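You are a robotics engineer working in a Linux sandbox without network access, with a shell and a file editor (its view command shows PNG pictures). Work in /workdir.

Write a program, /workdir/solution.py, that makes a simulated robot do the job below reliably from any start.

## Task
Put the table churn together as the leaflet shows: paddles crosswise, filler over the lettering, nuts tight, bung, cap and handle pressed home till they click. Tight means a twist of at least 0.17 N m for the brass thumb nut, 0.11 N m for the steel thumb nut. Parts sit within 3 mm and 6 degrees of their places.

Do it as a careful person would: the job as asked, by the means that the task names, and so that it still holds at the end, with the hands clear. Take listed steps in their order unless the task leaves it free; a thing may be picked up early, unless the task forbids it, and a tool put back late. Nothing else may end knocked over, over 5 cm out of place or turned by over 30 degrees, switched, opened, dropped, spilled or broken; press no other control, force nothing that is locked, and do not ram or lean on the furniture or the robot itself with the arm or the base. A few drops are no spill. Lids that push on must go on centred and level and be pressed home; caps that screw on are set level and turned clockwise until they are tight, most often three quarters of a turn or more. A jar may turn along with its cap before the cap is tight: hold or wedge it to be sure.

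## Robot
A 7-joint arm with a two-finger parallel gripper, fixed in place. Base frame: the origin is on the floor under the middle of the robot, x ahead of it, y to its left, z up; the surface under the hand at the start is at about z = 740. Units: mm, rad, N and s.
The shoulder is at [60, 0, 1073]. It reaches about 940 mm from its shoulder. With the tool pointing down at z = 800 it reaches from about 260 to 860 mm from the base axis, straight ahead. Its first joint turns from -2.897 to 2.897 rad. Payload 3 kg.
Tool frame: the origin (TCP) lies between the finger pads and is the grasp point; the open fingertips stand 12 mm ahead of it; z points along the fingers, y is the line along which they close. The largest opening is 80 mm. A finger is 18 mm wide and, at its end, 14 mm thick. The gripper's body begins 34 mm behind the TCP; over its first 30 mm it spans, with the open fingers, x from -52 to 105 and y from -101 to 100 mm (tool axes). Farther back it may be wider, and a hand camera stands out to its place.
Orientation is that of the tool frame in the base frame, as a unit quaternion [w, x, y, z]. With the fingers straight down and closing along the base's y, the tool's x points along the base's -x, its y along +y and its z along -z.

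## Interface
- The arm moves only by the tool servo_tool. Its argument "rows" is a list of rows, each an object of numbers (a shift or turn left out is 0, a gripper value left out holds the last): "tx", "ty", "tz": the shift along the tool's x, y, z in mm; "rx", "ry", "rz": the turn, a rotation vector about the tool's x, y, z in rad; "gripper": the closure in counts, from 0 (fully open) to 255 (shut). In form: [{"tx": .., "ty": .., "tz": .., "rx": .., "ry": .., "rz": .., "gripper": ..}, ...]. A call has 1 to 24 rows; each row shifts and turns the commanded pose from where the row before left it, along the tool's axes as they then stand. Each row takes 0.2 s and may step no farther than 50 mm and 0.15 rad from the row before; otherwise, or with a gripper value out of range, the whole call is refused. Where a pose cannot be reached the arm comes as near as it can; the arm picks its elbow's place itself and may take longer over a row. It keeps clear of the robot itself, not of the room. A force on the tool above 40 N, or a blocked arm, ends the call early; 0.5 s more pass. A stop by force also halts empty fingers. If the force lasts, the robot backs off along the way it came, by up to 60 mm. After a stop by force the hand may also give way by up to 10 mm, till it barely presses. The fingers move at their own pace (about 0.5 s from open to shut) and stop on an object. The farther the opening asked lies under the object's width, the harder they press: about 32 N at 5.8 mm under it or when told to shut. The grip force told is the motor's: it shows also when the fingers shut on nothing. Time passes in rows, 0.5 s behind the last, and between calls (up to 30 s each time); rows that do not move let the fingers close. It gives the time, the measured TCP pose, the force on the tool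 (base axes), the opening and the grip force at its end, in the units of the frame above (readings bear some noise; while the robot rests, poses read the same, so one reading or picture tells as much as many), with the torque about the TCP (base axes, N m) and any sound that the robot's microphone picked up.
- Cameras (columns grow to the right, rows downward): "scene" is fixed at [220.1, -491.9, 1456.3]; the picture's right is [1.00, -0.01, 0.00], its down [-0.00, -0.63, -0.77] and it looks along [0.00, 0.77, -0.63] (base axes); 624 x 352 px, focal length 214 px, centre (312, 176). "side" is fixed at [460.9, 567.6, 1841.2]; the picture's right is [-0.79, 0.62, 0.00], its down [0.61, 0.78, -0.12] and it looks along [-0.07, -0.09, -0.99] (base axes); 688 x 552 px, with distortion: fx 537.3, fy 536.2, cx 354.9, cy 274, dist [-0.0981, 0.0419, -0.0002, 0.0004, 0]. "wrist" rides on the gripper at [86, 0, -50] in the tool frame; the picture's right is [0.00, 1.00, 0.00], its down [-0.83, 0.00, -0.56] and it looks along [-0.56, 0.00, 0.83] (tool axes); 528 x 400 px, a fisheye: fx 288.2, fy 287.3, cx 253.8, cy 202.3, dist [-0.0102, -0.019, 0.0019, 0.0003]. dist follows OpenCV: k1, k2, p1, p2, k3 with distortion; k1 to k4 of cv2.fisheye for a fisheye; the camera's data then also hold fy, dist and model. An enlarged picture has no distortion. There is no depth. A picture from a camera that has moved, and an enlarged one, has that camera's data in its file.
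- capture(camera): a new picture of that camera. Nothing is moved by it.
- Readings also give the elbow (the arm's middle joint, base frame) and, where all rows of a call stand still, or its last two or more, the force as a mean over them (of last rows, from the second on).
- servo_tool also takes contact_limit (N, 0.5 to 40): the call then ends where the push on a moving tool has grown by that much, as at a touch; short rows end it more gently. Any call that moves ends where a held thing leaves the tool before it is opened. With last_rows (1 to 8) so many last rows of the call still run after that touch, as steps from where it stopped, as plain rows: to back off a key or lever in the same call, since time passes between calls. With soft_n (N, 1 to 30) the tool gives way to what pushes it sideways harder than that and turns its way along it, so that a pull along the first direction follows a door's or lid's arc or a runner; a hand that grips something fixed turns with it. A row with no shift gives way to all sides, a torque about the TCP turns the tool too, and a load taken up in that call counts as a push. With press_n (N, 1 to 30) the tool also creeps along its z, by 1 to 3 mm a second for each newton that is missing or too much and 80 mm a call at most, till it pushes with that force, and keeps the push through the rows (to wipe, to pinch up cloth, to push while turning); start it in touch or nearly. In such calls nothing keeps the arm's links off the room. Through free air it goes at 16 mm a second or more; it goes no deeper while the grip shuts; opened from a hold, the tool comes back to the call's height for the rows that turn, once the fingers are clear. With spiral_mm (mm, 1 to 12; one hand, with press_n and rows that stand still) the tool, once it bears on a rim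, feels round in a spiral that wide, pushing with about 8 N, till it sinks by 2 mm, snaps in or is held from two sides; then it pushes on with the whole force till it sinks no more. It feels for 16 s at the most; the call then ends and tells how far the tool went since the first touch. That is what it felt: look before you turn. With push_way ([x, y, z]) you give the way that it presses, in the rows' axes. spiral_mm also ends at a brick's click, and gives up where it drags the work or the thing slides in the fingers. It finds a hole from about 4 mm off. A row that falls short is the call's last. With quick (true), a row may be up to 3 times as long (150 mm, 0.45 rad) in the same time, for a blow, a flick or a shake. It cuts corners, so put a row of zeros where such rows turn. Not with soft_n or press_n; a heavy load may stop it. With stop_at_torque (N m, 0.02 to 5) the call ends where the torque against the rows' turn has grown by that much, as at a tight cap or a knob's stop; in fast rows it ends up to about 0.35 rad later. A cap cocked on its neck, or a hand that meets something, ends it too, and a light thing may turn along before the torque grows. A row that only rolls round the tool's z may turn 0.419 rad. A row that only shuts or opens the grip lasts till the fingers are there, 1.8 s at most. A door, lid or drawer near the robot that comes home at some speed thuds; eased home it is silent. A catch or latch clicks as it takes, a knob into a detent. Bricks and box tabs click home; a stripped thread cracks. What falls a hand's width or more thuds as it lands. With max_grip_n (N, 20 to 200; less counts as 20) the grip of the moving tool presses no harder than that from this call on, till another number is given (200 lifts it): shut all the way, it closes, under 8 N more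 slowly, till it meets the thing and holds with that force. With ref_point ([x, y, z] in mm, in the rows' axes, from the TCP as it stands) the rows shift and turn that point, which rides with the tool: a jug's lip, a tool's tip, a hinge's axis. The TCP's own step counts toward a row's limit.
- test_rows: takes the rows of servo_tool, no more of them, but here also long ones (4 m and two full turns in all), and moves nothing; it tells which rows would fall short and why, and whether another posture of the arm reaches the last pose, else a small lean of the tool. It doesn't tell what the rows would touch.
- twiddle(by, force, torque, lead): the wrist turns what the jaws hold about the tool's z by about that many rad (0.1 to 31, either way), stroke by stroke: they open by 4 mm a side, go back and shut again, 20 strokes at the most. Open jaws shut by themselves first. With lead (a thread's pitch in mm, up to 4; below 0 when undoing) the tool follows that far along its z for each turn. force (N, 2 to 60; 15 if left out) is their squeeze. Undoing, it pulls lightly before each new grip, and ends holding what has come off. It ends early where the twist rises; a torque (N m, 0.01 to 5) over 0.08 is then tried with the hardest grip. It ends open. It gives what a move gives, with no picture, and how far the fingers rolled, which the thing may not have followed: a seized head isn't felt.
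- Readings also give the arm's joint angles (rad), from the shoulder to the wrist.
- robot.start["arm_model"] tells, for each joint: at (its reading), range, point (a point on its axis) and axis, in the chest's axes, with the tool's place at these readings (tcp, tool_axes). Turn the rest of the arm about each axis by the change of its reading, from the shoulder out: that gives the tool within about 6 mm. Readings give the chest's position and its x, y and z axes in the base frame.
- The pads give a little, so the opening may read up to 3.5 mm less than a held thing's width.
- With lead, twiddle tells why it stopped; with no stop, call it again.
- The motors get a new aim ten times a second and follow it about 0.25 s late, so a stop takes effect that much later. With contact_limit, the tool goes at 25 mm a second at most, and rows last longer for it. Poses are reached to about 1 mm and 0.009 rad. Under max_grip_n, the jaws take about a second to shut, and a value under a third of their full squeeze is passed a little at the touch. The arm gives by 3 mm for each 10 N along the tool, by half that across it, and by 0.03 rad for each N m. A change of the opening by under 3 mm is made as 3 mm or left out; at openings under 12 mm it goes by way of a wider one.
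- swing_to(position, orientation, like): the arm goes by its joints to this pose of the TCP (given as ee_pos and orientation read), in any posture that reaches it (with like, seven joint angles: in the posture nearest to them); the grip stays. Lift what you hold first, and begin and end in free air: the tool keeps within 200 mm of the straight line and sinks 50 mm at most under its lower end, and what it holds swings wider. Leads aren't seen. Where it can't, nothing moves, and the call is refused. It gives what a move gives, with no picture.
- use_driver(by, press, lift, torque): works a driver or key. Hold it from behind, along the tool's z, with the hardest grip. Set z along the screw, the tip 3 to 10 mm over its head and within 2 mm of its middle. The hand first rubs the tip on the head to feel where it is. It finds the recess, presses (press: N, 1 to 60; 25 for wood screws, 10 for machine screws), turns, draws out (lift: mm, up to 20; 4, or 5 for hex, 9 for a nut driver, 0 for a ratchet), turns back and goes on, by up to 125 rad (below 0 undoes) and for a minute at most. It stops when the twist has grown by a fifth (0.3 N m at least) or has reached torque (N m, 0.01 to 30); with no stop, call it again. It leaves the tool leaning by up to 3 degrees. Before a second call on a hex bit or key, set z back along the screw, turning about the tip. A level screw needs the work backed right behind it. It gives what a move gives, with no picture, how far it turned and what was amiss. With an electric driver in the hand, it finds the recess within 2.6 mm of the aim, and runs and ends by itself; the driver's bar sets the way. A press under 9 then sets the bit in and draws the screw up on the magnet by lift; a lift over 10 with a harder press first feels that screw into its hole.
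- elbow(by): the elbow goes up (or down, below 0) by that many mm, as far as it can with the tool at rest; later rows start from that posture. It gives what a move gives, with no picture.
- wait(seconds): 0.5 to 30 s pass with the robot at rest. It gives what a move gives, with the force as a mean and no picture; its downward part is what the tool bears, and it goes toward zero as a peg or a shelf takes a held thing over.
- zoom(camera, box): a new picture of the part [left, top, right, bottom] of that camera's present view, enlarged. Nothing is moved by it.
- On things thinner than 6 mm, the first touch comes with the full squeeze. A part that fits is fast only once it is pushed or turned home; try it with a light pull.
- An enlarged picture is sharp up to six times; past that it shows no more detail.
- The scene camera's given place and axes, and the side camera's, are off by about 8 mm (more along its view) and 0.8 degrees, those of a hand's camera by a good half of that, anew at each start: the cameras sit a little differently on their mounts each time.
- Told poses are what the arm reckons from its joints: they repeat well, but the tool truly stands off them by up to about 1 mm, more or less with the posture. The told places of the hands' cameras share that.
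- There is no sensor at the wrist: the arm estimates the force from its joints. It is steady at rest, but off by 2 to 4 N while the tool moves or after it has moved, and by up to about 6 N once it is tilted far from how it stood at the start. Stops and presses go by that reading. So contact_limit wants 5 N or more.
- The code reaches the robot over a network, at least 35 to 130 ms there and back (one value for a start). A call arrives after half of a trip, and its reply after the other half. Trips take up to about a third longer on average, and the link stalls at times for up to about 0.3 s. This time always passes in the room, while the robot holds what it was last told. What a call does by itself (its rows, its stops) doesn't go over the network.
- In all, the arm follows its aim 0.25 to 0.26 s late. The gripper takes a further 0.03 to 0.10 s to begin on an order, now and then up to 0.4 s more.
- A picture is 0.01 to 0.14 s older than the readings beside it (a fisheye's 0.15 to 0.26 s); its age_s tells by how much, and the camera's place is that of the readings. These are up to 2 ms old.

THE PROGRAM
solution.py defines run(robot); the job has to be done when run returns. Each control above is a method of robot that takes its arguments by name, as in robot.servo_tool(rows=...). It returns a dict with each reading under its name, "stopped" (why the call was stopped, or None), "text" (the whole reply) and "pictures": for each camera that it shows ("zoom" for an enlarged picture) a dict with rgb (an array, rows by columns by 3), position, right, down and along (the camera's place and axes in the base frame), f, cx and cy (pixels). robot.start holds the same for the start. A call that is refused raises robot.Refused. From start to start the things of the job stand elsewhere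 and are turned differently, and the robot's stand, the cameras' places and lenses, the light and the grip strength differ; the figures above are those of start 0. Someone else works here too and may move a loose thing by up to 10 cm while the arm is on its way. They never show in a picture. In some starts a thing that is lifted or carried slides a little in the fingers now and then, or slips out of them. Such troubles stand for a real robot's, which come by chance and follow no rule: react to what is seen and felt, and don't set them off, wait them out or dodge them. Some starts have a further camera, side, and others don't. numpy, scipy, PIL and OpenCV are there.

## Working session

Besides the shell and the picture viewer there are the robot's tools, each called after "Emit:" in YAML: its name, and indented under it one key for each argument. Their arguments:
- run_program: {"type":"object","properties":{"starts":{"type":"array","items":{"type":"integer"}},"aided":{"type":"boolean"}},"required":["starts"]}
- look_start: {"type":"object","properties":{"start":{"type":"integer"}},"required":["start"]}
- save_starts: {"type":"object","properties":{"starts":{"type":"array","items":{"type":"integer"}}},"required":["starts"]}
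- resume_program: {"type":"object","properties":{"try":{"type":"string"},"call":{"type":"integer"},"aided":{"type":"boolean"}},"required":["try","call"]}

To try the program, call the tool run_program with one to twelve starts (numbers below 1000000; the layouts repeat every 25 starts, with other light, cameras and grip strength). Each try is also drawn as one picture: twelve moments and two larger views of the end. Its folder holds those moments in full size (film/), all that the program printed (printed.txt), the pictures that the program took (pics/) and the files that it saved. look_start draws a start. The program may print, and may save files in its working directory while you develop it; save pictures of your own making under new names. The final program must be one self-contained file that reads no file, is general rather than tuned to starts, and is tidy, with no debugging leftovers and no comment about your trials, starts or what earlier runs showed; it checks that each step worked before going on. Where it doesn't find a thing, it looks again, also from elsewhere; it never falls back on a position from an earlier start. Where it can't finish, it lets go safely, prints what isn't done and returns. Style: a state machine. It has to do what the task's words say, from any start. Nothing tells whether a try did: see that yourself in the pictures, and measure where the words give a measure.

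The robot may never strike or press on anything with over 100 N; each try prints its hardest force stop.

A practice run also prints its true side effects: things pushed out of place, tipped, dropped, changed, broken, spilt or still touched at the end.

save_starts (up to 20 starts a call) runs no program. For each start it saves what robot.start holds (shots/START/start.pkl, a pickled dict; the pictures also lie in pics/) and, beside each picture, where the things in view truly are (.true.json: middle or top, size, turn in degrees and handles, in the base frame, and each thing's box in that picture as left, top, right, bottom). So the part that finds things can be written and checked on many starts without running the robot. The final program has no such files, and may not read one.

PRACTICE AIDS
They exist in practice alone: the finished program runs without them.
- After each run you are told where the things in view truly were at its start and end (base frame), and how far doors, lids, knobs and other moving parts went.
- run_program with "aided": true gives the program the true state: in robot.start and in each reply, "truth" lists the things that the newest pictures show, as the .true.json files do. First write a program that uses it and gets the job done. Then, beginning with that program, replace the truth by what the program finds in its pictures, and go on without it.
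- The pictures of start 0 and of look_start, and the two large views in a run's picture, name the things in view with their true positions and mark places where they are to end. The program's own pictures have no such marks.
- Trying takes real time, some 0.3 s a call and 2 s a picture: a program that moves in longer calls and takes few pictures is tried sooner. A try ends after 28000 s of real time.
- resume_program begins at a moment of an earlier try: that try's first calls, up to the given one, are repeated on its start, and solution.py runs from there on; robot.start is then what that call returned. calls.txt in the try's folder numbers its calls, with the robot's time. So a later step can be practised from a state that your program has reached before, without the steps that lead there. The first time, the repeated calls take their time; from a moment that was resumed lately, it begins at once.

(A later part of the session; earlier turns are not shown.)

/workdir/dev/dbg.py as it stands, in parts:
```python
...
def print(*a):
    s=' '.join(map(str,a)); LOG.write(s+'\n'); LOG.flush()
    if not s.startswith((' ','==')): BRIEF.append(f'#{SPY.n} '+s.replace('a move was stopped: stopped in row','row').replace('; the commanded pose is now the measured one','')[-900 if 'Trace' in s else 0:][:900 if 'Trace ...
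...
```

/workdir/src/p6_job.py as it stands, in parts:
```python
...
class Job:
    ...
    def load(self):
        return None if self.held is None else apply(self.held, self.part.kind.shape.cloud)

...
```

Emit:
run_program:
  starts: [118,119,120,121,122,123]

```text
start 118: the program ran to its end; ended at 1973 s after 799 calls; force stops 0; side effects: none; picture: runs/054_start118/film.png
truly, at the start (base frame, mm): churn crock middle [542.0, 341.0, 804.0], turned -36.0 degrees; churn spindle middle [462.0, 481.0, 821.0], turned -55.0 degrees; churn paddle middle [279.0, 706.0, 752.0], turned -165.0 degrees; churn paddle middle [570.0, 484.0, 752.0], turned -40.0 degrees; paddle collar middle [356.0, 299.0, 747.0], turned 126.0 degrees; churn lid middle [715.0, 39.0, 767.0], turned 141.0 degrees; churn pinion middle [280.0, 431.0, 750.0], turned 28.0 degrees; crank wheel middle [622.0, 190.0, 760.0], turned -109.0 degrees; brass thumb nut middle [478.0, 704.0, 747.0], turned 1.0 degrees; brass thumb nut middle [712.0, 387.0, 747.0], turned 177.0 degrees; spindle cap middle [474.0, 254.0, 748.0], turned -154.0 degrees; steel thumb nut middle [534.0, 155.0, 746.0], turned 134.0 degrees; crank handle middle [566.0, 86.0, 750.0], turned 41.0 degrees; filler bung middle [534.0, 572.0, 752.0], turned -28.0 degrees
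truly, at the end (base frame, mm): churn crock middle [542.0, 347.0, 804.0], turned -37.0 degrees; churn spindle middle [542.0, 347.0, 824.0], turned -127.0 degrees; churn paddle middle [543.0, 347.0, 820.0], turned -126.0 degrees; churn paddle middle [542.0, 347.0, 782.0], turned -36.0 degrees; paddle collar middle [542.0, 346.0, 801.0], turned 112.0 degrees; churn lid middle [542.0, 347.0, 867.0], turned -37.0 degrees; churn pinion middle [542.0, 347.0, 872.0], turned -37.0 degrees; crank wheel middle [569.0, 383.0, 882.0], turned -100.0 degrees; brass thumb nut middle [480.0, 394.0, 859.0], turned 91.0 degrees; brass thumb nut middle [605.0, 300.0, 859.0], turned 74.0 degrees; spindle cap middle [542.0, 347.0, 897.0], turned -146.0 degrees; steel thumb nut middle [570.0, 384.0, 889.0], turned 177.0 degrees; crank handle middle [565.0, 356.0, 907.0], turned -46.0 degrees; filler bung middle [520.0, 317.0, 852.0], turned -35.0 degrees; spindle holder middle [465.0, 482.0, 749.0], turned -70.0 degrees; table churn leaflet middle [792.0, 515.0, 873.0], turned -47.0 degrees
handle: the part is not where it was seen
The churn is put together.

start 119: the program ran to its end; ended at 1830 s after 747 calls; force stops 0; side effects: none; picture: runs/054_start119/film.png
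truly, at the start (base frame, mm): churn crock middle [574.0, 326.0, 804.0], turned 53.0 degrees; churn spindle middle [502.0, 458.0, 821.0], turned -11.0 degrees; churn paddle middle [457.0, 678.0, 752.0], turned 105.0 degrees; churn paddle middle [325.0, 474.0, 752.0], turned -62.0 degrees; paddle collar middle [362.0, 395.0, 747.0], turned -128.0 degrees; churn lid middle [798.0, 226.0, 767.0], turned 71.0 degrees; churn pinion middle [661.0, 512.0, 750.0], turned -126.0 degrees; crank wheel middle [693.0, 93.0, 760.0], turned -160.0 degrees; brass thumb nut middle [365.0, 527.0, 747.0], turned 45.0 degrees; brass thumb nut middle [749.0, -19.0, 747.0], turned -132.0 degrees; spindle cap middle [221.0, 450.0, 748.0], turned 163.0 degrees; steel thumb nut middle [608.0, 133.0, 746.0], turned 176.0 degrees; crank handle middle [544.0, 155.0, 750.0], turned 30.0 degrees; filler bung middle [414.0, 297.0, 752.0], turned -151.0 degrees
truly, at the end (base frame, mm): churn crock middle [571.0, 322.0, 804.0], turned 53.0 degrees; churn spindle middle [571.0, 322.0, 824.0], turned -37.0 degrees; churn paddle middle [571.0, 322.0, 820.0], turned 143.0 degrees; churn paddle middle [571.0, 322.0, 782.0], turned -126.0 degrees; paddle collar middle [570.0, 322.0, 801.0], turned -151.0 degrees; churn lid middle [572.0, 321.0, 867.0], turned 53.0 degrees; churn pinion middle [571.0, 322.0, 872.0], turned -37.0 degrees; crank wheel middle [535.0, 349.0, 882.0], turned -13.0 degrees; brass thumb nut middle [618.0, 384.0, 859.0], turned -3.0 degrees; brass thumb nut middle [524.0, 260.0, 859.0], turned -112.0 degrees; spindle cap middle [571.0, 322.0, 897.0], turned 127.0 degrees; steel thumb nut middle [535.0, 349.0, 889.0], turned 158.0 degrees; crank handle middle [561.0, 343.0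, 907.0], turned 22.0 degrees; filler bung middle [601.0, 299.0, 852.0], turned 157.0 degrees; spindle holder middle [504.0, 462.0, 749.0], turned -26.0 degrees; table churn leaflet middle [773.0, 601.0, 873.0], turned -43.0 degrees
steel nut: the part is not where it was seen
The churn is put together.

start 120: the program ran to its end; ended at 2066 s after 779 calls; force stops 0; side effects: none; picture: runs/054_start120/film.png
truly, at the start (base frame, mm): churn crock middle [611.0, -95.0, 804.0], turned 89.0 degrees; churn spindle middle [648.0, 53.0, 821.0], turned -69.0 degrees; churn paddle middle [651.0, 247.0, 752.0], turned -66.0 degrees; churn paddle middle [459.0, 50.0, 752.0], turned 54.0 degrees; paddle collar middle [653.0, 163.0, 747.0], turned -24.0 degrees; churn lid middle [716.0, -313.0, 767.0], turned -77.0 degrees; churn pinion middle [564.0, 303.0, 750.0], turned 133.0 degrees; crank wheel middle [753.0, -79.0, 760.0], turned -78.0 degrees; brass thumb nut middle [542.0, 73.0, 747.0], turned -3.0 degrees; brass thumb nut middle [481.0, -416.0, 747.0], turned -168.0 degrees; spindle cap middle [762.0, 74.0, 748.0], turned -98.0 degrees; steel thumb nut middle [474.0, -351.0, 746.0], turned 12.0 degrees; crank handle middle [539.0, -479.0, 750.0], turned 172.0 degrees; filler bung middle [489.0, 258.0, 752.0], turned -90.0 degrees
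truly, at the end (base frame, mm): churn crock middle [569.0, -124.0, 804.0], turned 87.0 degrees; churn spindle middle [569.0, -124.0, 824.0], turned -95.0 degrees; churn paddle middle [569.0, -124.0, 820.0], turned 175.0 degrees; churn paddle middle [569.0, -124.0, 782.0], turned 85.0 degrees; paddle collar middle [569.0, -124.0, 801.0], turned -64.0 degrees; churn lid middle [570.0, -125.0, 867.0], turned 87.0 degrees; churn pinion middle [569.0, -124.0, 872.0], turned 86.0 degrees; crank wheel middle [524.0, -122.0, 882.0], turned 24.0 degrees; brass thumb nut middle [573.0, -46.0, 859.0], turned 90.0 degrees; brass thumb nut middle [565.0, -202.0, 859.0], turned -97.0 degrees; spindle cap middle [569.0, -124.0, 897.0], turned -102.0 degrees; steel thumb nut middle [524.0, -122.0, 889.0], turned 39.0 degrees; crank handle middle [548.0, -111.0, 907.0], turned -145.0 degrees; filler bung middle [607.0, -126.0, 852.0], turned -153.0 degrees; spindle holder middle [652.0, 53.0, 749.0], turned -84.0 degrees; table churn leaflet middle [911.0, -65.0, 873.0], turned -90.0 degrees
second brass nut: the nut was not turned: the grip shut on nothing
The churn is put together.

start 121: the program ran to its end; ended at 1773 s after 697 calls; force stops 0; side effects: none; picture: runs/054_start121/film.png
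truly, at the start (base frame, mm): churn crock middle [506.0, 490.0, 804.0], turned 133.0 degrees; churn spindle middle [357.0, 622.0, 821.0], turned -42.0 degrees; churn paddle middle [278.0, 583.0, 752.0], turned -52.0 degrees; churn paddle middle [326.0, 466.0, 752.0], turned 22.0 degrees; paddle collar middle [386.0, 371.0, 747.0], turned -166.0 degrees; churn lid middle [856.0, 196.0, 767.0], turned -141.0 degrees; churn pinion middle [512.0, 623.0, 750.0], turned -100.0 degrees; crank wheel middle [515.0, 173.0, 760.0], turned -66.0 degrees; brass thumb nut middle [613.0, 234.0, 747.0], turned 68.0 degrees; brass thumb nut middle [406.0, 428.0, 747.0], turned 173.0 degrees; spindle cap middle [216.0, 436.0, 748.0], turned -94.0 degrees; steel thumb nut middle [559.0, 110.0, 746.0], turned 95.0 degrees; crank handle middle [466.0, 344.0, 750.0], turned -165.0 degrees; filler bung middle [635.0, 315.0, 752.0], turned 59.0 degrees
truly, at the end (base frame, mm): churn crock middle [509.0, 486.0, 804.0], turned 129.0 degrees; churn spindle middle [509.0, 486.0, 824.0], turned -141.0 degrees; churn paddle middle [509.0, 486.0, 820.0], turned -141.0 degrees; churn paddle middle [509.0, 486.0, 782.0], turned 129.0 degrees; paddle collar middle [508.0, 485.0, 801.0], turned -173.0 degrees; churn lid middle [510.0, 486.0, 867.0], turned 129.0 degrees; churn pinion middle [509.0, 486.0, 872.0], turned 39.0 degrees; crank wheel middle [474.0, 458.0, 882.0], turned 66.0 degrees; brass thumb nut middle [558.0, 426.0, 859.0], turned 141.0 degrees; brass thumb nut middle [460.0, 547.0, 859.0], turned -99.0 degrees; spindle cap middle [509.0, 486.0, 897.0], turned -115.0 degrees; steel thumb nut middle [474.0, 458.0, 889.0], turned 137.0 degrees; crank handle middle [485.0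, 482.0, 907.0], turned -113.0 degrees; filler bung middle [538.0, 510.0, 852.0], turned 53.0 degrees; spindle holder middle [360.0, 624.0, 749.0], turned -57.0 degrees; table churn leaflet middle [767.0, 603.0, 873.0], turned -46.0 degrees
The churn is put together.

start 122: the program ran to its end; ended at 1915 s after 778 calls; force stops 0; side effects: none; picture: runs/054_start122/film.png
truly, at the start (base frame, mm): churn crock middle [577.0, 329.0, 804.0], turned 46.0 degrees; churn spindle middle [454.0, 540.0, 821.0], turned -15.0 degrees; churn paddle middle [574.0, 629.0, 752.0], turned -146.0 degrees; churn paddle middle [708.0, 467.0, 752.0], turned -89.0 degrees; paddle collar middle [382.0, 381.0, 747.0], turned -78.0 degrees; churn lid middle [841.0, 192.0, 767.0], turned 53.0 degrees; churn pinion middle [395.0, 783.0, 750.0], turned 75.0 degrees; crank wheel middle [838.0, -12.0, 760.0], turned 57.0 degrees; brass thumb nut middle [605.0, 194.0, 747.0], turned -54.0 degrees; brass thumb nut middle [719.0, 26.0, 747.0], turned -158.0 degrees; spindle cap middle [412.0, 334.0, 748.0], turned 47.0 degrees; steel thumb nut middle [767.0, 303.0, 746.0], turned -123.0 degrees; crank handle middle [742.0, 91.0, 750.0], turned -177.0 degrees; filler bung middle [610.0, 130.0, 752.0], turned 154.0 degrees
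truly, at the end (base frame, mm): churn crock middle [574.0, 328.0, 804.0], turned 46.0 degrees; churn spindle middle [573.0, 328.0, 824.0], turned -44.0 degrees; churn paddle middle [573.0, 328.0, 820.0], turned -43.0 degrees; churn paddle middle [573.0, 328.0, 782.0], turned -133.0 degrees; paddle collar middle [573.0, 329.0, 801.0], turned -95.0 degrees; churn lid middle [574.0, 328.0, 867.0], turned 46.0 degrees; churn pinion middle [574.0, 328.0, 872.0], turned 136.0 degrees; crank wheel middle [542.0, 360.0, 882.0], turned -11.0 degrees; brass thumb nut middle [628.0, 384.0, 859.0], turned -108.0 degrees; brass thumb nut middle [519.0, 272.0, 859.0], turned 178.0 degrees; spindle cap middle [573.0, 328.0, 897.0], turned 48.0 degrees; steel thumb nut middle [541.0, 360.0, 889.0], turned -163.0 degrees; crank handle middle [568.0, 355.0, 907.0], turned -13.0 degrees; filler bung middle [600.0, 302.0, 852.0], turned -101.0 degrees; spindle holder middle [456.0, 543.0, 749.0], turned -30.0 degrees; table churn leaflet middle [906.0, 553.0, 873.0], turned -47.0 degrees
collar: the part is not where it was seen
The churn is put together.

start 123: the program ran to its end; ended at 1970 s after 773 calls; force stops 0; side effects: none; picture: runs/054_start123/film.png
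truly, at the start (base frame, mm): churn crock middle [475.0, 486.0, 804.0], turned -39.0 degrees; churn spindle middle [358.0, 594.0, 821.0], turned -45.0 degrees; churn paddle middle [303.0, 507.0, 752.0], turned -124.0 degrees; churn paddle middle [201.0, 554.0, 752.0], turned 116.0 degrees; paddle collar middle [417.0, 314.0, 747.0], turned 139.0 degrees; churn lid middle [636.0, 293.0, 767.0], turned -48.0 degrees; churn pinion middle [313.0, 644.0, 750.0], turned 163.0 degrees; crank wheel middle [647.0, -15.0, 760.0], turned -119.0 degrees; brass thumb nut middle [224.0, 734.0, 747.0], turned -19.0 degrees; brass thumb nut middle [670.0, 84.0, 747.0], turned 119.0 degrees; spindle cap middle [125.0, 500.0, 748.0], turned 128.0 degrees; steel thumb nut middle [474.0, 324.0, 746.0], turned -21.0 degrees; crank handle middle [780.0, 222.0, 750.0], turned -20.0 degrees; filler bung middle [459.0, 166.0, 752.0], turned 56.0 degrees
truly, at the end (base frame, mm): churn crock middle [471.0, 489.0, 804.0], turned -40.0 degrees; churn spindle middle [471.0, 489.0, 824.0], turned -129.0 degrees; churn paddle middle [470.0, 489.0, 782.0], turned -39.0 degrees; churn paddle middle [471.0, 489.0, 820.0], turned 51.0 degrees; paddle collar middle [471.0, 488.0, 801.0], turned 142.0 degrees; churn lid middle [470.0, 489.0, 867.0], turned -40.0 degrees; churn pinion middle [471.0, 489.0, 872.0], turned -39.0 degrees; crank wheel middle [500.0, 523.0, 882.0], turned -104.0 degrees; brass thumb nut middle [411.0, 539.0, 859.0], turned -19.0 degrees; brass thumb nut middle [531.0, 439.0, 859.0], turned -140.0 degrees; spindle cap middle [471.0, 489.0, 897.0], turned 90.0 degrees; steel thumb nut middle [500.0, 524.0, 889.0], turned -24.0 degrees; crank handle middle [493.0,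 497.0, 907.0], turned 78.0 degrees; filler bung middle [446.0, 460.0, 853.0], turned 60.0 degrees; table churn leaflet middle [590.0, 713.0, 873.0], turned -39.0 degrees; spindle holder middle [361.0, 596.0, 749.0], turned -60.0 degrees
pinion: the part has slipped out of the fingers
The churn is put together.
```

```bash
cd /workdir/runs; ls 054_start123; head -5 054_start123/calls.txt; for s in 118 119 120 121 122 123; do echo $s; grep -n -i "click\|thud\|crack\|snap" 054_start$s/calls.txt | cut -c1-200; done
```

```text
calls.txt
film
film.png
pics
printed.txt
solution.py
1 1.0 s servo_tool
2 2.6 s servo_tool
3 6.3 s swing_to
4 9.6 s servo_tool
5 12.2 s servo_tool
118
119
120
121
122
123
```

View /workdir/runs/054_start120/film.png

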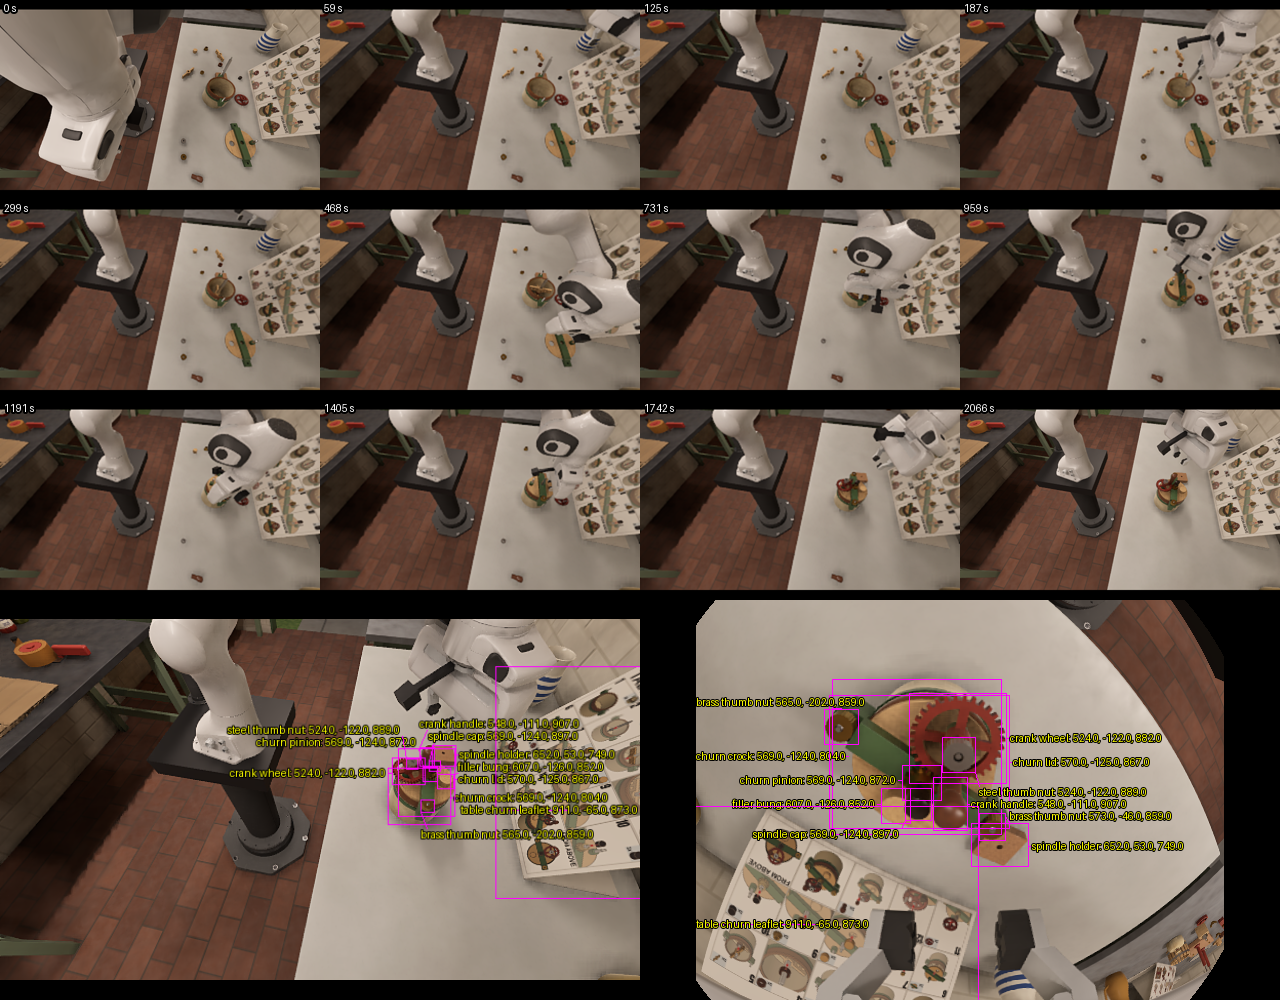

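```bash
cd /workdir/runs; awk '$2>880 && $2<1500' 054_start120/calls.txt | awk '{printf "%s:%s:%s ", $1,$2,$4} END {print ""}' | sed 's/servo_tool/s/g; s/twiddle/TW/g; s/swing_to/SW/g'; ls 054_start120/pics | wc -l; ls 054_start120/pics | head -5; ls 054_start120/film
```

```text
353:893.9:TW 354:895.6:s 355:897.4:s 356:900.0:s 357:900.0:zoom 358:901.4:s 359:903.6:s 360:907.1:s 361:909.5:s 362:912.2:s 363:914.1:s 364:916.9:s 365:924.0:TW 366:925.8:s 367:927.5:s 368:930.1:s 369:930.2:zoom 370:931.6:s 371:933.7:s 372:937.3:s 373:939.6:s 374:941.9:s 375:943.8:s 376:944.8:s 377:947.5:s 378:954.8:TW 379:959.0:s 380:976.2:TW 381:978.3:wait 382:979.5:s 383:982.6:s 384:984.2:s 385:987.4:s 386:987.4:zoom 387:990.5:s 388:992.9:s 389:992.9:zoom 390:996.1:s 391:996.2:zoom 392:998.0:s 393:1001.2:s 394:1001.2:zoom 395:1002.7:s 396:1006.3:s 397:1009.9:s 398:1013.5:s 399:1016.0:s 400:1018.4:s 401:1020.4:s 402:1021.3:s 403:1024.1:s 404:1035.1:TW 405:1036.8:s 406:1038.6:s 407:1041.8:s 408:1041.8:zoom 409:1043.3:s 410:1047.3:s 411:1050.9:s 412:1053.5:s 413:1055.7:s 414:1057.7:s 415:1058.6:s 416:1061.4:s 417:1068.8:TW 418:1073.0:s 419:1086.9:TW 420:1090.3:s 421:1102.9:TW 422:1104.7:s 423:1117.6:TW 424:1119.4:s 425:1121.2:s 426:1124.3:s 427:1124.4:zoom 428:1125.8:s 429:1129.4:s 430:1132.9:s 431:1135.5:s 432:1138.2:s 433:1140.1:s 434:1141.0:s 435:1143.8:s 436:1152.2:TW 437:1156.3:s 438:1165.3:TW 439:1169.4:s 440:1178.4:TW 441:1182.5:s 442:1191.3:TW 443:1195.4:s 444:1212.6:TW 445:1216.7:s 446:1225.1:TW 447:1229.2:s 448:1238.5:TW 449:1242.6:s 450:1259.0:TW 451:1262.9:s 452:1271.6:TW 453:1275.8:s 454:1284.2:TW 455:1288.3:s 456:1300.9:TW 457:1303.0:s 458:1316.1:TW 459:1318.0:s 460:1331.5:TW 461:1333.3:s 462:1335.1:s 463:1338.2:s 464:1338.3:zoom 465:1341.3:s 466:1343.7:s 467:1343.8:zoom 468:1346.5:s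 469:1346.6:zoom 470:1349.5:s 471:1349.5:zoom 472:1354.5:s 473:1359.5:s 474:1359.5:zoom 475:1361.1:s 476:1364.3:s 477:1367.4:s 478:1372.4:s 479:1372.4:zoom 480:1374.3:s 481:1376.7:s 482:1377.9:s 483:1380.6:s 484:1382.7:s 485:1385.7:s 486:1387.9:s 487:1387.9:zoom 488:1389.9:s 489:1390.1:zoom 490:1390.2:zoom 491:1392.2:s 492:1394.2:s 493:1396.1:s 494:1398.4:s 495:1401.2:s 496:1405.2:s 497:1406.4:s 498:1408.1:s 499:1410.7:s 500:1410.7:zoom 501:1413.2:s 502:1415.8:s 503:1415.8:zoom 504:1419.0:s 505:1419.1:zoom 506:1420.6:s 507:1424.0:s 508:1429.0:s 509:1429.0:zoom 510:1431.3:s 511:1433.6:s 512:1434.8:s 513:1437.5:s 514:1439.5:s 515:1443.1:s 516:1443.1:zoom 517:1445.1:s 518:1445.2:zoom 519:1445.4:zoom 520:1448.8:s 521:1450.8:s 522:1452.8:s 523:1458.2:s 524:1463.0:s 525:1464.1:s 526:1466.5:s 527:1468.0:s 528:1470.6:s 529:1470.7:zoom 530:1473.2:s 531:1475.4:s 532:1475.4:zoom 533:1478.6:s 534:1478.7:zoom 535:1480.6:s 536:1483.6:s 537:1487.1:s 538:1490.7:s 539:1490.7:zoom 540:1492.7:s 541:1495.0:s 542:1496.2:s 543:1498.9:s 
292
000_scene.json
000_scene.png
000_side.json
000_side.png
000_wrist.json
00_0s.png
01_59s.png
02_125s.png
03_187s.png
04_299s.png
05_468s.png
06_731s.png
07_959s.png
08_1191s.png
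09_1405s.png
10_1742s.png
11_2066s.png
```

```bash
cd /workdir; sed -n 1925,2196p solution.py
```

```text
        self.insert(last)
        if step.finish is Finish.PRESS:
            arm.push()
        if step.kind is CAP:
            arm.move(pose((*last[:2, 3], arm.tool[2, 3]), last[:3, :3]), speed=2)
        self.let_go()
        self.note_mounted(way[-1])
        arm.rise(step.entry - step.seat[2] - step.proud + 25)
        return State.SECURE

    def note_mounted(self, frame):
        """Takes the part to be on the seat nearest to that pose; the lid stands the spindle upright."""
        part, spindle = self.part, self.on_churn(SPINDLE)
        if part.kind is LID:
            carry(self.on_spindle(), standing((*frame[:2, 3], spindle.place[2]), yaw_of(spindle.frame)) @ inverse(spindle.frame))
        part.frame = min(self.seats(), key=lambda seat: gap(seat, frame)[1])
        part.mounted, part.slack = True, self.step.proud

    def let_go(self):
        self.part.frame = self.arm.tool @ self.held
        self.held = None
        self.arm.grip(self.grasp.width + PLAY)

    def stroke(self, nut):
        """The tool poses along the longest clockwise turn that the open fingers can make round the nut.

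        Round a brass nut, one finger stays over the lid's bar, so that it cannot catch on the bar's corners.
        """
        lid, cloud, runs = self.on_churn(LID), self.cloud(nut), [[]]
        height = max(nut.place[2] + 4.5, lid.place[2] + BAR_TOP + 4) + TIPS
        for twist in np.arange(3.3, -1.8, -0.1):
            tool = pointing_down((*nut.place[:2], height), bearing(nut.place) + twist)
            in_line = nut.kind is not BRASS_NUT or abs(tool[:3, 1] @ lid.frame[:3, 0]) > 0.58
            free = in_line and in_reach(tool) and clearance(tool, nut.kind.width + 14, cloud) > 3
            runs.append(runs[-1][-20:] + [tool] if free else [])
        best = max(runs, key=lambda run: 30 * len(run) - sum(awkwardness(tool) for tool in run) / 10)
        if len(best) < 4:
            raise Trouble('there is no room to turn the nut')
        return best

    def reach_round(self, nut):
        """Brings the open fingers round the nut where it is now; gives the pose at which a stroke starts, and its angle."""
        self.follow_churn()
        arm, tools = self.arm, self.stroke(nut)
        start, inward = tools[0], self.on_churn(LID).place - nut.place
        entry = max(tools, key=lambda tool: abs(tool[:3, 1] @ inward)) if nut.kind is BRASS_NUT else start
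        arm.grip(nut.kind.width + NUT_PLAY)
        self.go(shifted(entry, 30 * Z))
        arm.move(entry, speed=8)
        if nut.kind is BRASS_NUT:
            if not arm.feel(shifted(entry, -8 * Z), 5, 0.6):
                raise Trouble("the lid's bar is not felt")
            start = shifted(start, (arm.tool[2, 3] + 0.9 - start[2, 3]) * Z)
            arm.move(pose(start[:3, 3], entry[:3, :3]))
        return start, 0.1 * (len(tools) - 1)

    def screw(self, nut, torque, harder=2):
        """Spins the nut down till it nearly bears and, given a torque, turns it tighter than that."""
        arm, (start, sweep) = self.arm, self.reach_round(nut)
        while nut.slack > LAST_TURNS + sweep / (4 * np.pi):
            nut.slack -= sweep / (2 * np.pi)
            arm.spin(level_with(nut, start), sweep, nut.kind.width)
        arm.grip(nut.kind.width + NUT_PLAY)
        if torque:
            self.tighten(nut, start, sweep, torque, harder)
        arm.rise(30)

    def tighten(self, nut, start, sweep, torque, harder):
        """Strokes till the twist passes the torque, then so many harder ones; a hand that is drawn aside is set anew."""
        tight = False
        for _ in range(round(2 * np.pi * 4 / sweep)):
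            if gap(self.arm.tool, start)[0] > 4:
                self.arm.rise(30)
                start, sweep = self.reach_round(nut)
            if tight:
                harder -= 1
                self.twist(nut, start, sweep, 1.45 * torque, 60.0)
            elif tight := self.twist(nut, start, sweep, 1.15 * torque):
                nut.slack = 0.0
            if tight and not harder:
                return
        raise Trouble('the nut does not get tight')

    def twist(self, nut, start, angle, torque, force=25.0):
        """One stroke on a nut that may get tight; tells whether the twist rose to the torque."""
        self.arm.follow(straight(self.arm.tool, level_with(nut, start)))
        nut.slack = max(nut.slack - angle / (2 * np.pi), 0.0)
        stopped = self.arm.call('twiddle', by=angle, force=force, torque=torque, lead=0.05)['stopped']
        if stopped and 'torque asked' not in stopped:
            raise Trouble(f'the nut was not turned: {stopped}')
        if self.arm.opening < nut.kind.width:
            raise Trouble('the nut is not between the fingers')
        return bool(stopped)

    def binds(self, nut):
        """Whether a nut that is still far from its seat turns stiffly, as it does against the bar of a lid clamped off centre."""
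        if nut.slack < 1:
            return False
        start, sweep = self.reach_round(nut)
        stiff = self.twist(nut, start, min(sweep, 1.1), LIGHT)
        self.arm.rise(30)
        return stiff

    def press(self, part):
        """Pushes on the top of a part that has not clicked in the grip, with the shut fingertips."""
        arm, top = self.arm, apply(part.frame, part.kind.shape.high[2] * Z) + TIPS * Z
        tools = self.ranked([pointing_down(top, a) for a in around(24)], -PLAY, self.cloud(part))
        if not tools:
            raise Trouble('there is no room to press the part')
        tool = min(tools, key=lambda grasp: grasp.cost + 5 * gap(grasp.tool, arm.tool)[1]).tool
        self.go(shifted(tool, 30 * Z))
        arm.grip(0)
        arm.move(shifted(tool, (self.step.entry - self.step.seat[2] + 3) * Z), speed=8)
        arm.feel(shifted(tool, -5 * Z), 5)
        arm.push()
        arm.move(shifted(tool, 30 * Z), speed=6, rest=0)
        if not arm.clicks:
            raise Trouble('the part has not clicked')

    def fellows(self):
        """The step's part, then the mounted one of the same kind if there is one."""
        return [self.part] + [t for t in self.churn() if t.kind is self.part.kind and t is not self.part]

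    def secure(self):
        step = self.step
        if step.finish is Finish.PRESS and not self.arm.clicks:
            self.follow_churn()
            self.press(self.part)
        if step.finish in (Finish.RUN_DOWN, Finish.TIGHTEN):
            for other in self.fellows()[1:]:
                self.screw(self.part, SNUG, harder=0)
                if self.binds(other):
                    print(f'{step.name}: the other nut binds')
                    return State.EASE_NUTS
                self.screw(other, step.torque)
            self.screw(self.part, step.torque)
        return State.CHECK

    def ease_nuts(self):
        """Undoes both brass nuts a little: the lid comes free, and the nut that was bound pushes it back toward the middle."""
        arm = self.arm
        self.attempts += 1
        for nut in self.fellows():
            nut.slack = min(nut.slack + 0.6, LAST_TURNS)
        if self.attempts > ATTEMPTS:
            raise Trouble('the nut binds')
        for nut in self.fellows():
            start, sweep = self.reach_round(nut)
            for _ in range(round(2 * np.pi * 0.6 / sweep)):
                arm.spin(spun(level_with(nut, start), -sweep), -sweep, nut.kind.width)
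            arm.grip(nut.kind.width + NUT_PLAY)
            arm.rise(30)
        return State.SECURE

    def inspect(self, thing, yaw):
        """The pose in which a mounted thing is seen from two sides near its place, or None."""
        kind, spindle, covered = thing.kind, self.on_churn(SPINDLE), self.on_churn(LID)
        points = outline(kind.shape, thing.frame, 14)
        if not covered:
            points = np.vstack([points, outline(SPINDLE.shape, spindle.frame, 14)])
        distance = 150 + 0.8 * np.ptp(points, axis=0).max()
        views = [self.look_at(points, distance, yaw + a, 0.6 if covered else 0.35) for a in (0, 1.0)]
        if not covered and not self.measure_spindle(spindle, views):
            return None
        if kind is SPINDLE:
            return thing.frame
        starts = [thing.frame @ standing(h * Z, a) for h in (0, 2, 4, 7, -2) for a in (spaced(-0.3, 0.3, 0.06) if kind.symmetry else [0])]
        frame, agreed = locate(views, kind.shape, starts, 3, (2, 2, 3, 0.03, 0.03, 0.3 if kind.symmetry else FIXED), self.in_the_way(thing))
        return frame if agreed >= SURE else None

    def examine(self, thing):
        """Where the thing is seen near its place, if at all, and whether it sits there; in doubt it looks from other sides."""
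        yaw, seen = yaw_of(self.arm.tool @ DOWN) + 0.8 * self.attempts, None
        allowed = 6 if self.step.finish is Finish.PRESS and self.arm.clicks else 3
        for side in (0, 2.1, -2.1):
            if (frame := self.inspect(thing, yaw + side)) is not None:
                seen, error = frame, inverse(thing.frame) @ frame
                turned = abs(yaw_of(error)) if thing.kind in (PADDLE, LID) else 0
                if np.linalg.norm(error[:3, 3]) < allowed and max(tilt_of(error), turned) < 0.1:
                    return seen, True
        return seen, False

    def check(self):
        """Goes on only if the spindle is seen upright, and the part, with its fellow if it has one, at its place."""
        view = self.follow_churn()
        if self.on_churn(CAP) and np.linalg.norm(self.measure_lean(view)) > 2.8:
            return State.CENTRE_SPINDLE
        for thing in self.fellows():
            seen, seated = self.examine(thing)
            if not seated:
                raise Trouble(f'the {thing.kind.name} is not seen at its place')
            if thing.kind is WHEEL:
                thing.frame = seen
        self.index += 1
        return State.NEXT_STEP

    def centre_spindle(self):
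        """Draws a spindle that has been pushed aside upright by its cap, turning it by half a tooth to mesh the gears."""
        arm, cap = self.arm, self.on_churn(CAP)
        self.attempts += 1
        grasps = self.ranked(top_grips(CAP, cap.frame), CAP.width, self.cloud(cap, self.on_churn(SPINDLE)))
        if not grasps or self.attempts > ATTEMPTS:
            raise Trouble('the spindle leans')
        arm.grip(CAP.width + PLAY)
        self.go(backed_off(grasps[0].tool, HOVER))
        self.close_on(grasps[0])
        arm.move(spun(pose((*self.on_churn(LID).place[:2], arm.tool[2, 3]), arm.tool[:3, :3]), np.pi / 12), speed=1)
        arm.grip(CAP.width + PLAY)
        arm.rise(HOVER)
        return State.CHECK

    def rework(self):
        """For a part left on the churn: secures it again, takes it off again, or looks for it on the table."""
        part, finish = self.part, self.step.finish
        self.follow_churn()
        seen, seated = self.examine(part)
        if seen is None:
            self.things.remove(part)
            return State.SURVEY
        if seated or finish in (Finish.RUN_DOWN, Finish.TIGHTEN) or finish is Finish.PRESS and self.attempts % 3:
            return State.SECURE
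        part.frame, part.mounted = seen, False
        return State.FIND

    def get_clear(self):
        """Lifts the hand, with the part if the fingers still hold it, and else with them open."""
        arm = self.arm
        arm.call('wait', seconds=1.5)
        if self.held is None or abs(arm.opening - self.grasp.width) > 5:
            self.held = None
            arm.grip(max(arm.opening, self.grasp.width + PLAY if self.grasp else 0))
        elif self.at_churn():
            self.lift()
        arm.move(drawn_in(shifted(arm.tool, np.clip(TABLE + 260 - arm.tool[2, 3], 0, 100) * Z), FULL_STRETCH), speed=10, rest=0)

    def recover(self):
        """Gets the hand clear and empty, then tries again with the part where it is, or looks for it anew."""
        self.attempts += 1
        if self.attempts > ATTEMPTS:
            return State.FINISH
        self.get_clear()
        part = self.part
        if self.held is not None:
            if part.kind is not SPINDLE or tilt_of(part.frame) > 0.5:
                self.put_back()
            self.follow_churn()
            return State.FIND if self.held is None else State.MOUNT
        if part and part.mounted and part not in self.things and part.kind in self.missing():
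            self.things.append(part)
        if part in self.things and part.mounted:
            return State.REWORK
        if part in self.things:
            self.things.remove(part)
        return State.SURVEY

    def finish(self):
        """Leaves the hand empty and clear of everything, and tells what is not done."""
        for action in (self.put_back, self.lower_here):
            with suppress(Trouble):
                self.get_clear()
            with suppress(Trouble):
                if self.held is not None:
                    action()
        with suppress(Trouble):
            self.get_clear()
        undone = [step.name for step in STEPS[self.index:]]
        print(f'Not done: {", ".join(undone)}.' if undone else 'The churn is put together.')
        return State.END


def run(robot):
    Job(robot).run()
```

```bash
cd /workdir/dev; cat zm.py; ls ../runs/054_start120/pics | grep png | tr '\n' ' '; cat r5.py; cat r1.py | head -40
```

```text
import sys,glob,cv2,numpy as np
run=glob.glob(f'/workdir/runs/{sys.argv[1]}*')[0]; lo,hi=map(int,sys.argv[2:4])
calls=[l.split() for l in open(run+'/calls.txt') if l.split() and l.split()[0].isdigit()]
z=[int(c[0]) for c in calls if c[-1]=='zoom']; p=sorted(glob.glob(run+'/pics/*_zoom.png'))
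print(len(z),len(p))
ims=[]
for n,f in zip(z,p):
    if lo<=n<=hi:
        im=cv2.resize(cv2.imread(f),(400,400)); cv2.putText(im,f'{n} {f[-12:-9]}',(5,22),0,.7,(0,255,255),2); ims.append(im)
while len(ims)%4: ims.append(np.zeros((400,400,3),np.uint8))
cv2.imwrite(sys.argv[4] if len(sys.argv)>4 else '/workdir/dev/m.png',np.vstack([np.hstack(ims[i:i+4]) for i in range(0,len(ims),4)]))
000_scene.png 000_side.png 000_wrist.png 007_zoom.png 010_zoom.png 013_zoom.png 017_zoom.png 020_zoom.png 022_zoom.png 025_zoom.png 027_zoom.png 030_zoom.png 032_zoom.png 035_zoom.png 037_zoom.png 041_zoom.png 045_zoom.png 049_zoom.png 052_zoom.png 054_zoom.png 058_zoom.png 062_zoom.png 065_zoom.png 067_zoom.png 071_zoom.png 075_zoom.png 077_zoom.png 081_zoom.png 085_zoom.png 090_zoom.png 095_zoom.png 104_zoom.png 107_zoom.png 108_zoom.png 119_zoom.png 123_zoom.png 125_zoom.png 131_zoom.png 139_zoom.png 141_zoom.png 142_zoom.png 156_zoom.png 160_zoom.png 162_zoom.png 168_zoom.png 176_zoom.png 178_zoom.png 179_zoom.png 193_zoom.png 196_zoom.png 198_zoom.png 204_zoom.png 211_zoom.png 214_zoom.png 215_zoom.png 228_zoom.png 231_zoom.png 233_zoom.png 236_zoom.png 238_zoom.png 246_zoom.png 254_zoom.png 256_zoom.png 257_zoom.png 272_zoom.png 275_zoom.png 277_zoom.png 283_zoom.png 291_zoom.png 293_zoom.png 294_zoom.png 304_zoom.png 334_zoom.png 337_zoom.png 340_zoom.png 344_zoom.png 351_zoom.png 353_zoom.png 354_zoom.png 365_zoom.png 406_zoom.png 419_zoom.png 437_zoom.png 440_zoom.png 442_zoom.png 445_zoom.png 460_zoom.png 480_zoom.png 521_zoom.png 524_zoom.png 526_zoom.png 528_zoom.png 531_zoom.png 536_zoom.png 544_zoom.png 546_zoom.png 547_zoom.png 558_zoom.png 561_zoom.png 563_zoom.png 567_zoom.png 574_zoom.png 576_zoom.png 577_zoom.png 587_zoom.png 590_zoom.png 592_zoom.png 598_zoom.png 605_zoom.png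 607_zoom.png 608_zoom.png 619_zoom.png 621_zoom.png 623_zoom.png 625_zoom.png 638_zoom.png 644_zoom.png 654_zoom.png 664_zoom.png 672_zoom.png 675_zoom.png 676_zoom.png 686_zoom.png 689_zoom.png 691_zoom.png 696_zoom.png 703_zoom.png 705_zoom.png 706_zoom.png 715_zoom.png 759_zoom.png 761_zoom.png 763_zoom.png 767_zoom.png 771_zoom.png 777_zoom.png 787_zoom.png 791_zoom.png 798_zoom.png 807_zoom.png 814_zoom.png 816_zoom.png 817_zoom.png 830_zoom.png 833_zoom.png 835_zoom.png def run(robot):
    arm=Arm.__new__(Arm); arm.robot=robot; arm.clicks=0; arm._note(robot.start)
    job=Job.__new__(Job); job.arm=arm; job.scenery=np.zeros((0,3)); job.index=6; job.held=None; job.attempts=0
    def seen():
        t=robot.capture(camera='wrist')['truth']; return t if isinstance(t,list) else t['things']
    def lidframe():
        l=[x for x in seen() if 'lid' in x['name']][0]; return standing((*l['centre'][:2],840),np.radians(l['yaw']))
    L=lidframe()
    job.things=[Thing(CROCK,shifted(L,-100*Z),True),Thing(LID,L,True),Thing(SPINDLE,shifted(L,-92*Z),True),
                Thing(BRASS_NUT,L@pose((STUD_X,0,LUG_TOP)),True,1.2),Thing(BRASS_NUT,L@pose((-STUD_X,0,LUG_TOP)),True,0.0)]
    job.part=job.things[-1]
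    job.follow_churn=lambda: carry(job.things,lidframe()@inverse(job.things[1].frame))
    call=arm.call
    def spy(c,**k):
        t0=arm.reply['time_s']; r=call(c,**k)
        if c=='twiddle':
            nut=min([x for x in seen() if 'brass' in x['name']],key=lambda x:np.linalg.norm(np.array(x['centre'])-arm.tool[:3,3]))
            print(f"by{k['by']:.1f} tq{k['torque']:.2f} z{r['ee_pos'][2]} r{r['fingers rolled']} n{r['strokes']} {r['time_s']-t0:.1f}s",(r['stopped'] or '-')[-12:],r.get('heard') or '',nut['centre'],nut['yaw'])
        return r
    arm.call=spy
    M,N=job.things[4],job.things[3]
    if PREP:
        for nut in (M,):
            start,sweep=job.reach_round(nut)
            for _ in range(3): job.twist(nut,spun(start,-sweep),-sweep,0.5,60.0)
            nut.slack=0.6; arm.rise(30)
    state=State.SECURE
    while state is not State.CHECK and job.attempts<4:
        print(state,[round(t.slack,2) for t in job.fellows()]); state=getattr(job,state.name.lower())()
    print('extra')
    for nut in (M,N):
        start,sweep=job.reach_round(nut)
        for tq in (0.17,0.2,0.25,0.25,0.3): job.twist(nut,start,sweep,tq,60.0)
        arm.rise(30)
PREP=False
def run(robot):
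    arm=Arm.__new__(Arm); arm.robot=robot; arm.clicks=0; arm._note(robot.start)
    def show(tag):
        r=arm.reply; print(tag,r['ee_pos'],'yaw',round(np.degrees(yaw_of(arm.tool@DOWN)),1),'tilt',np.round(arm.tool[:2,2],4),'F',r['wrist_force'],'M',r['moment'],'w',r['grip_width'],np.round(r['joint angles'],2),(r['stopped'] or '')[:50])
    def truth():
        r=robot.capture(camera='wrist'); t=r['truth']; t=t if isinstance(t,list) else t['things']
        for x in t:
            if 'brass' in x['name'] or 'lid' in x['name'] or 'crock' in x['name']: print('   ',x['name'],x['centre'],x.get('yaw'),x.get('tilt'))
    show('start'); truth()
    base=arm.tool
    # crosswise to the bar
    cross=standing(base[:3,3],np.radians(-78+0))@DOWN
    cross=min([cross,spun(cross,np.pi)],key=lambda c:gap(c,base)[1])
    for sign in (1,):
        arm.follow(straight(arm.tool,spun(cross,0.5))); show('back')
        arm.grip(0); show('shut')
        for k in range(9):
            arm.call('servo_tool',rows=[{'rz':0.15},{},{}]); show(f'turn{k}')
        truth()
```

```bash
cd /workdir/dev; python3 zm.py 054_start120 315 470 m.png; python3 - <<'E'
import json,glob,numpy as np
run='/workdir/runs/054_start120'
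calls=[l.split() for l in open(run+'/calls.txt') if l.split() and l.split()[0].isdigit()]
z=[int(c[0]) for c in calls if c[-1]=='zoom']; p=sorted(glob.glob(run+'/pics/*_zoom.json'))
for n,f in zip(z,p):
    if 285<=n<=470:
        j=json.load(open(f)); P=np.array(j['position']); a=np.array(j['along']); t=(860-P[2])/a[2]
        print(n,np.round(P),np.round(P+t*a))
E
sed -n 296,356p ../runs/054_start120/calls.txt | awk '{printf "%s:%s:%s ", $1,$2,$4} END {print ""}' | sed 's/servo_tool/s/g; s/twiddle/TW/g; s/swing_to/SW/g'
```

```text
143 143
290 [ 603.  -77. 1088.] [618. -96. 860.]
293 [ 551.   69. 1020.] [618. -19. 860.]
295 [ 507.  -19. 1020.] [618. -11. 860.]
299 [ 400. -392.  850.] [ 394. -391.  860.]
306 [ 583. -258.  950.] [ 582. -196.  860.]
308 [ 643. -257.  951.] [ 642. -195.  860.]
309 [ 643. -256.  951.] [ 642. -195.  860.]
319 [ 610. -111. 1088.] [609. -85. 860.]
357 [ 593.  -96. 1088.] [615. -86. 860.]
369 [ 588.  -90. 1088.] [612. -92. 860.]
386 [ 588.  -94. 1088.] [612. -91. 860.]
389 [ 546. -254. 1020.] [ 611. -164.  860.]
391 [ 644. -268. 1020.] [ 603. -166.  860.]
394 [ 623. -105. 1088.] [601. -94. 860.]
408 [ 607. -113. 1088.] [604. -88. 860.]
427 [ 601. -112. 1088.] [605. -88. 860.]
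464 [ 598. -111. 1088.] [608. -87. 860.]
467 [ 648. -268. 1019.] [ 603. -166.  860.]
469 [ 703. -217. 1019.] [ 601. -171.  860.]
296:692.9:s 297:696.3:s 298:701.5:s 299:701.5:zoom 300:703.6:s 301:705.9:s 302:707.1:s 303:709.8:s 304:711.9:s 305:716.4:s 306:716.5:zoom 307:718.5:s 308:718.5:zoom 309:718.8:zoom 310:720.7:s 311:722.6:s 312:724.6:s 313:726.9:s 314:730.7:s 315:731.9:s 316:733.6:s 317:735.4:s 318:738.0:s 319:738.0:zoom 320:739.5:s 321:743.2:s 322:746.8:s 323:749.3:s 324:752.2:s 325:754.2:s 326:758.0:s 327:761.8:s 328:766.5:s 329:771.1:s 330:775.5:s 331:779.8:s 332:783.9:s 333:787.9:s 334:792.1:s 335:796.8:s 336:801.4:s 337:805.4:s 338:810.1:s 339:814.5:s 340:818.3:s 341:823.1:s 342:827.3:s 343:828.2:s 344:832.4:s 345:839.8:TW 346:844.0:s 347:851.4:TW 348:855.6:s 349:862.7:TW 350:866.9:s 351:874.3:TW 352:878.5:s 353:893.9:TW 354:895.6:s 355:897.4:s 356:900.0:s 
```

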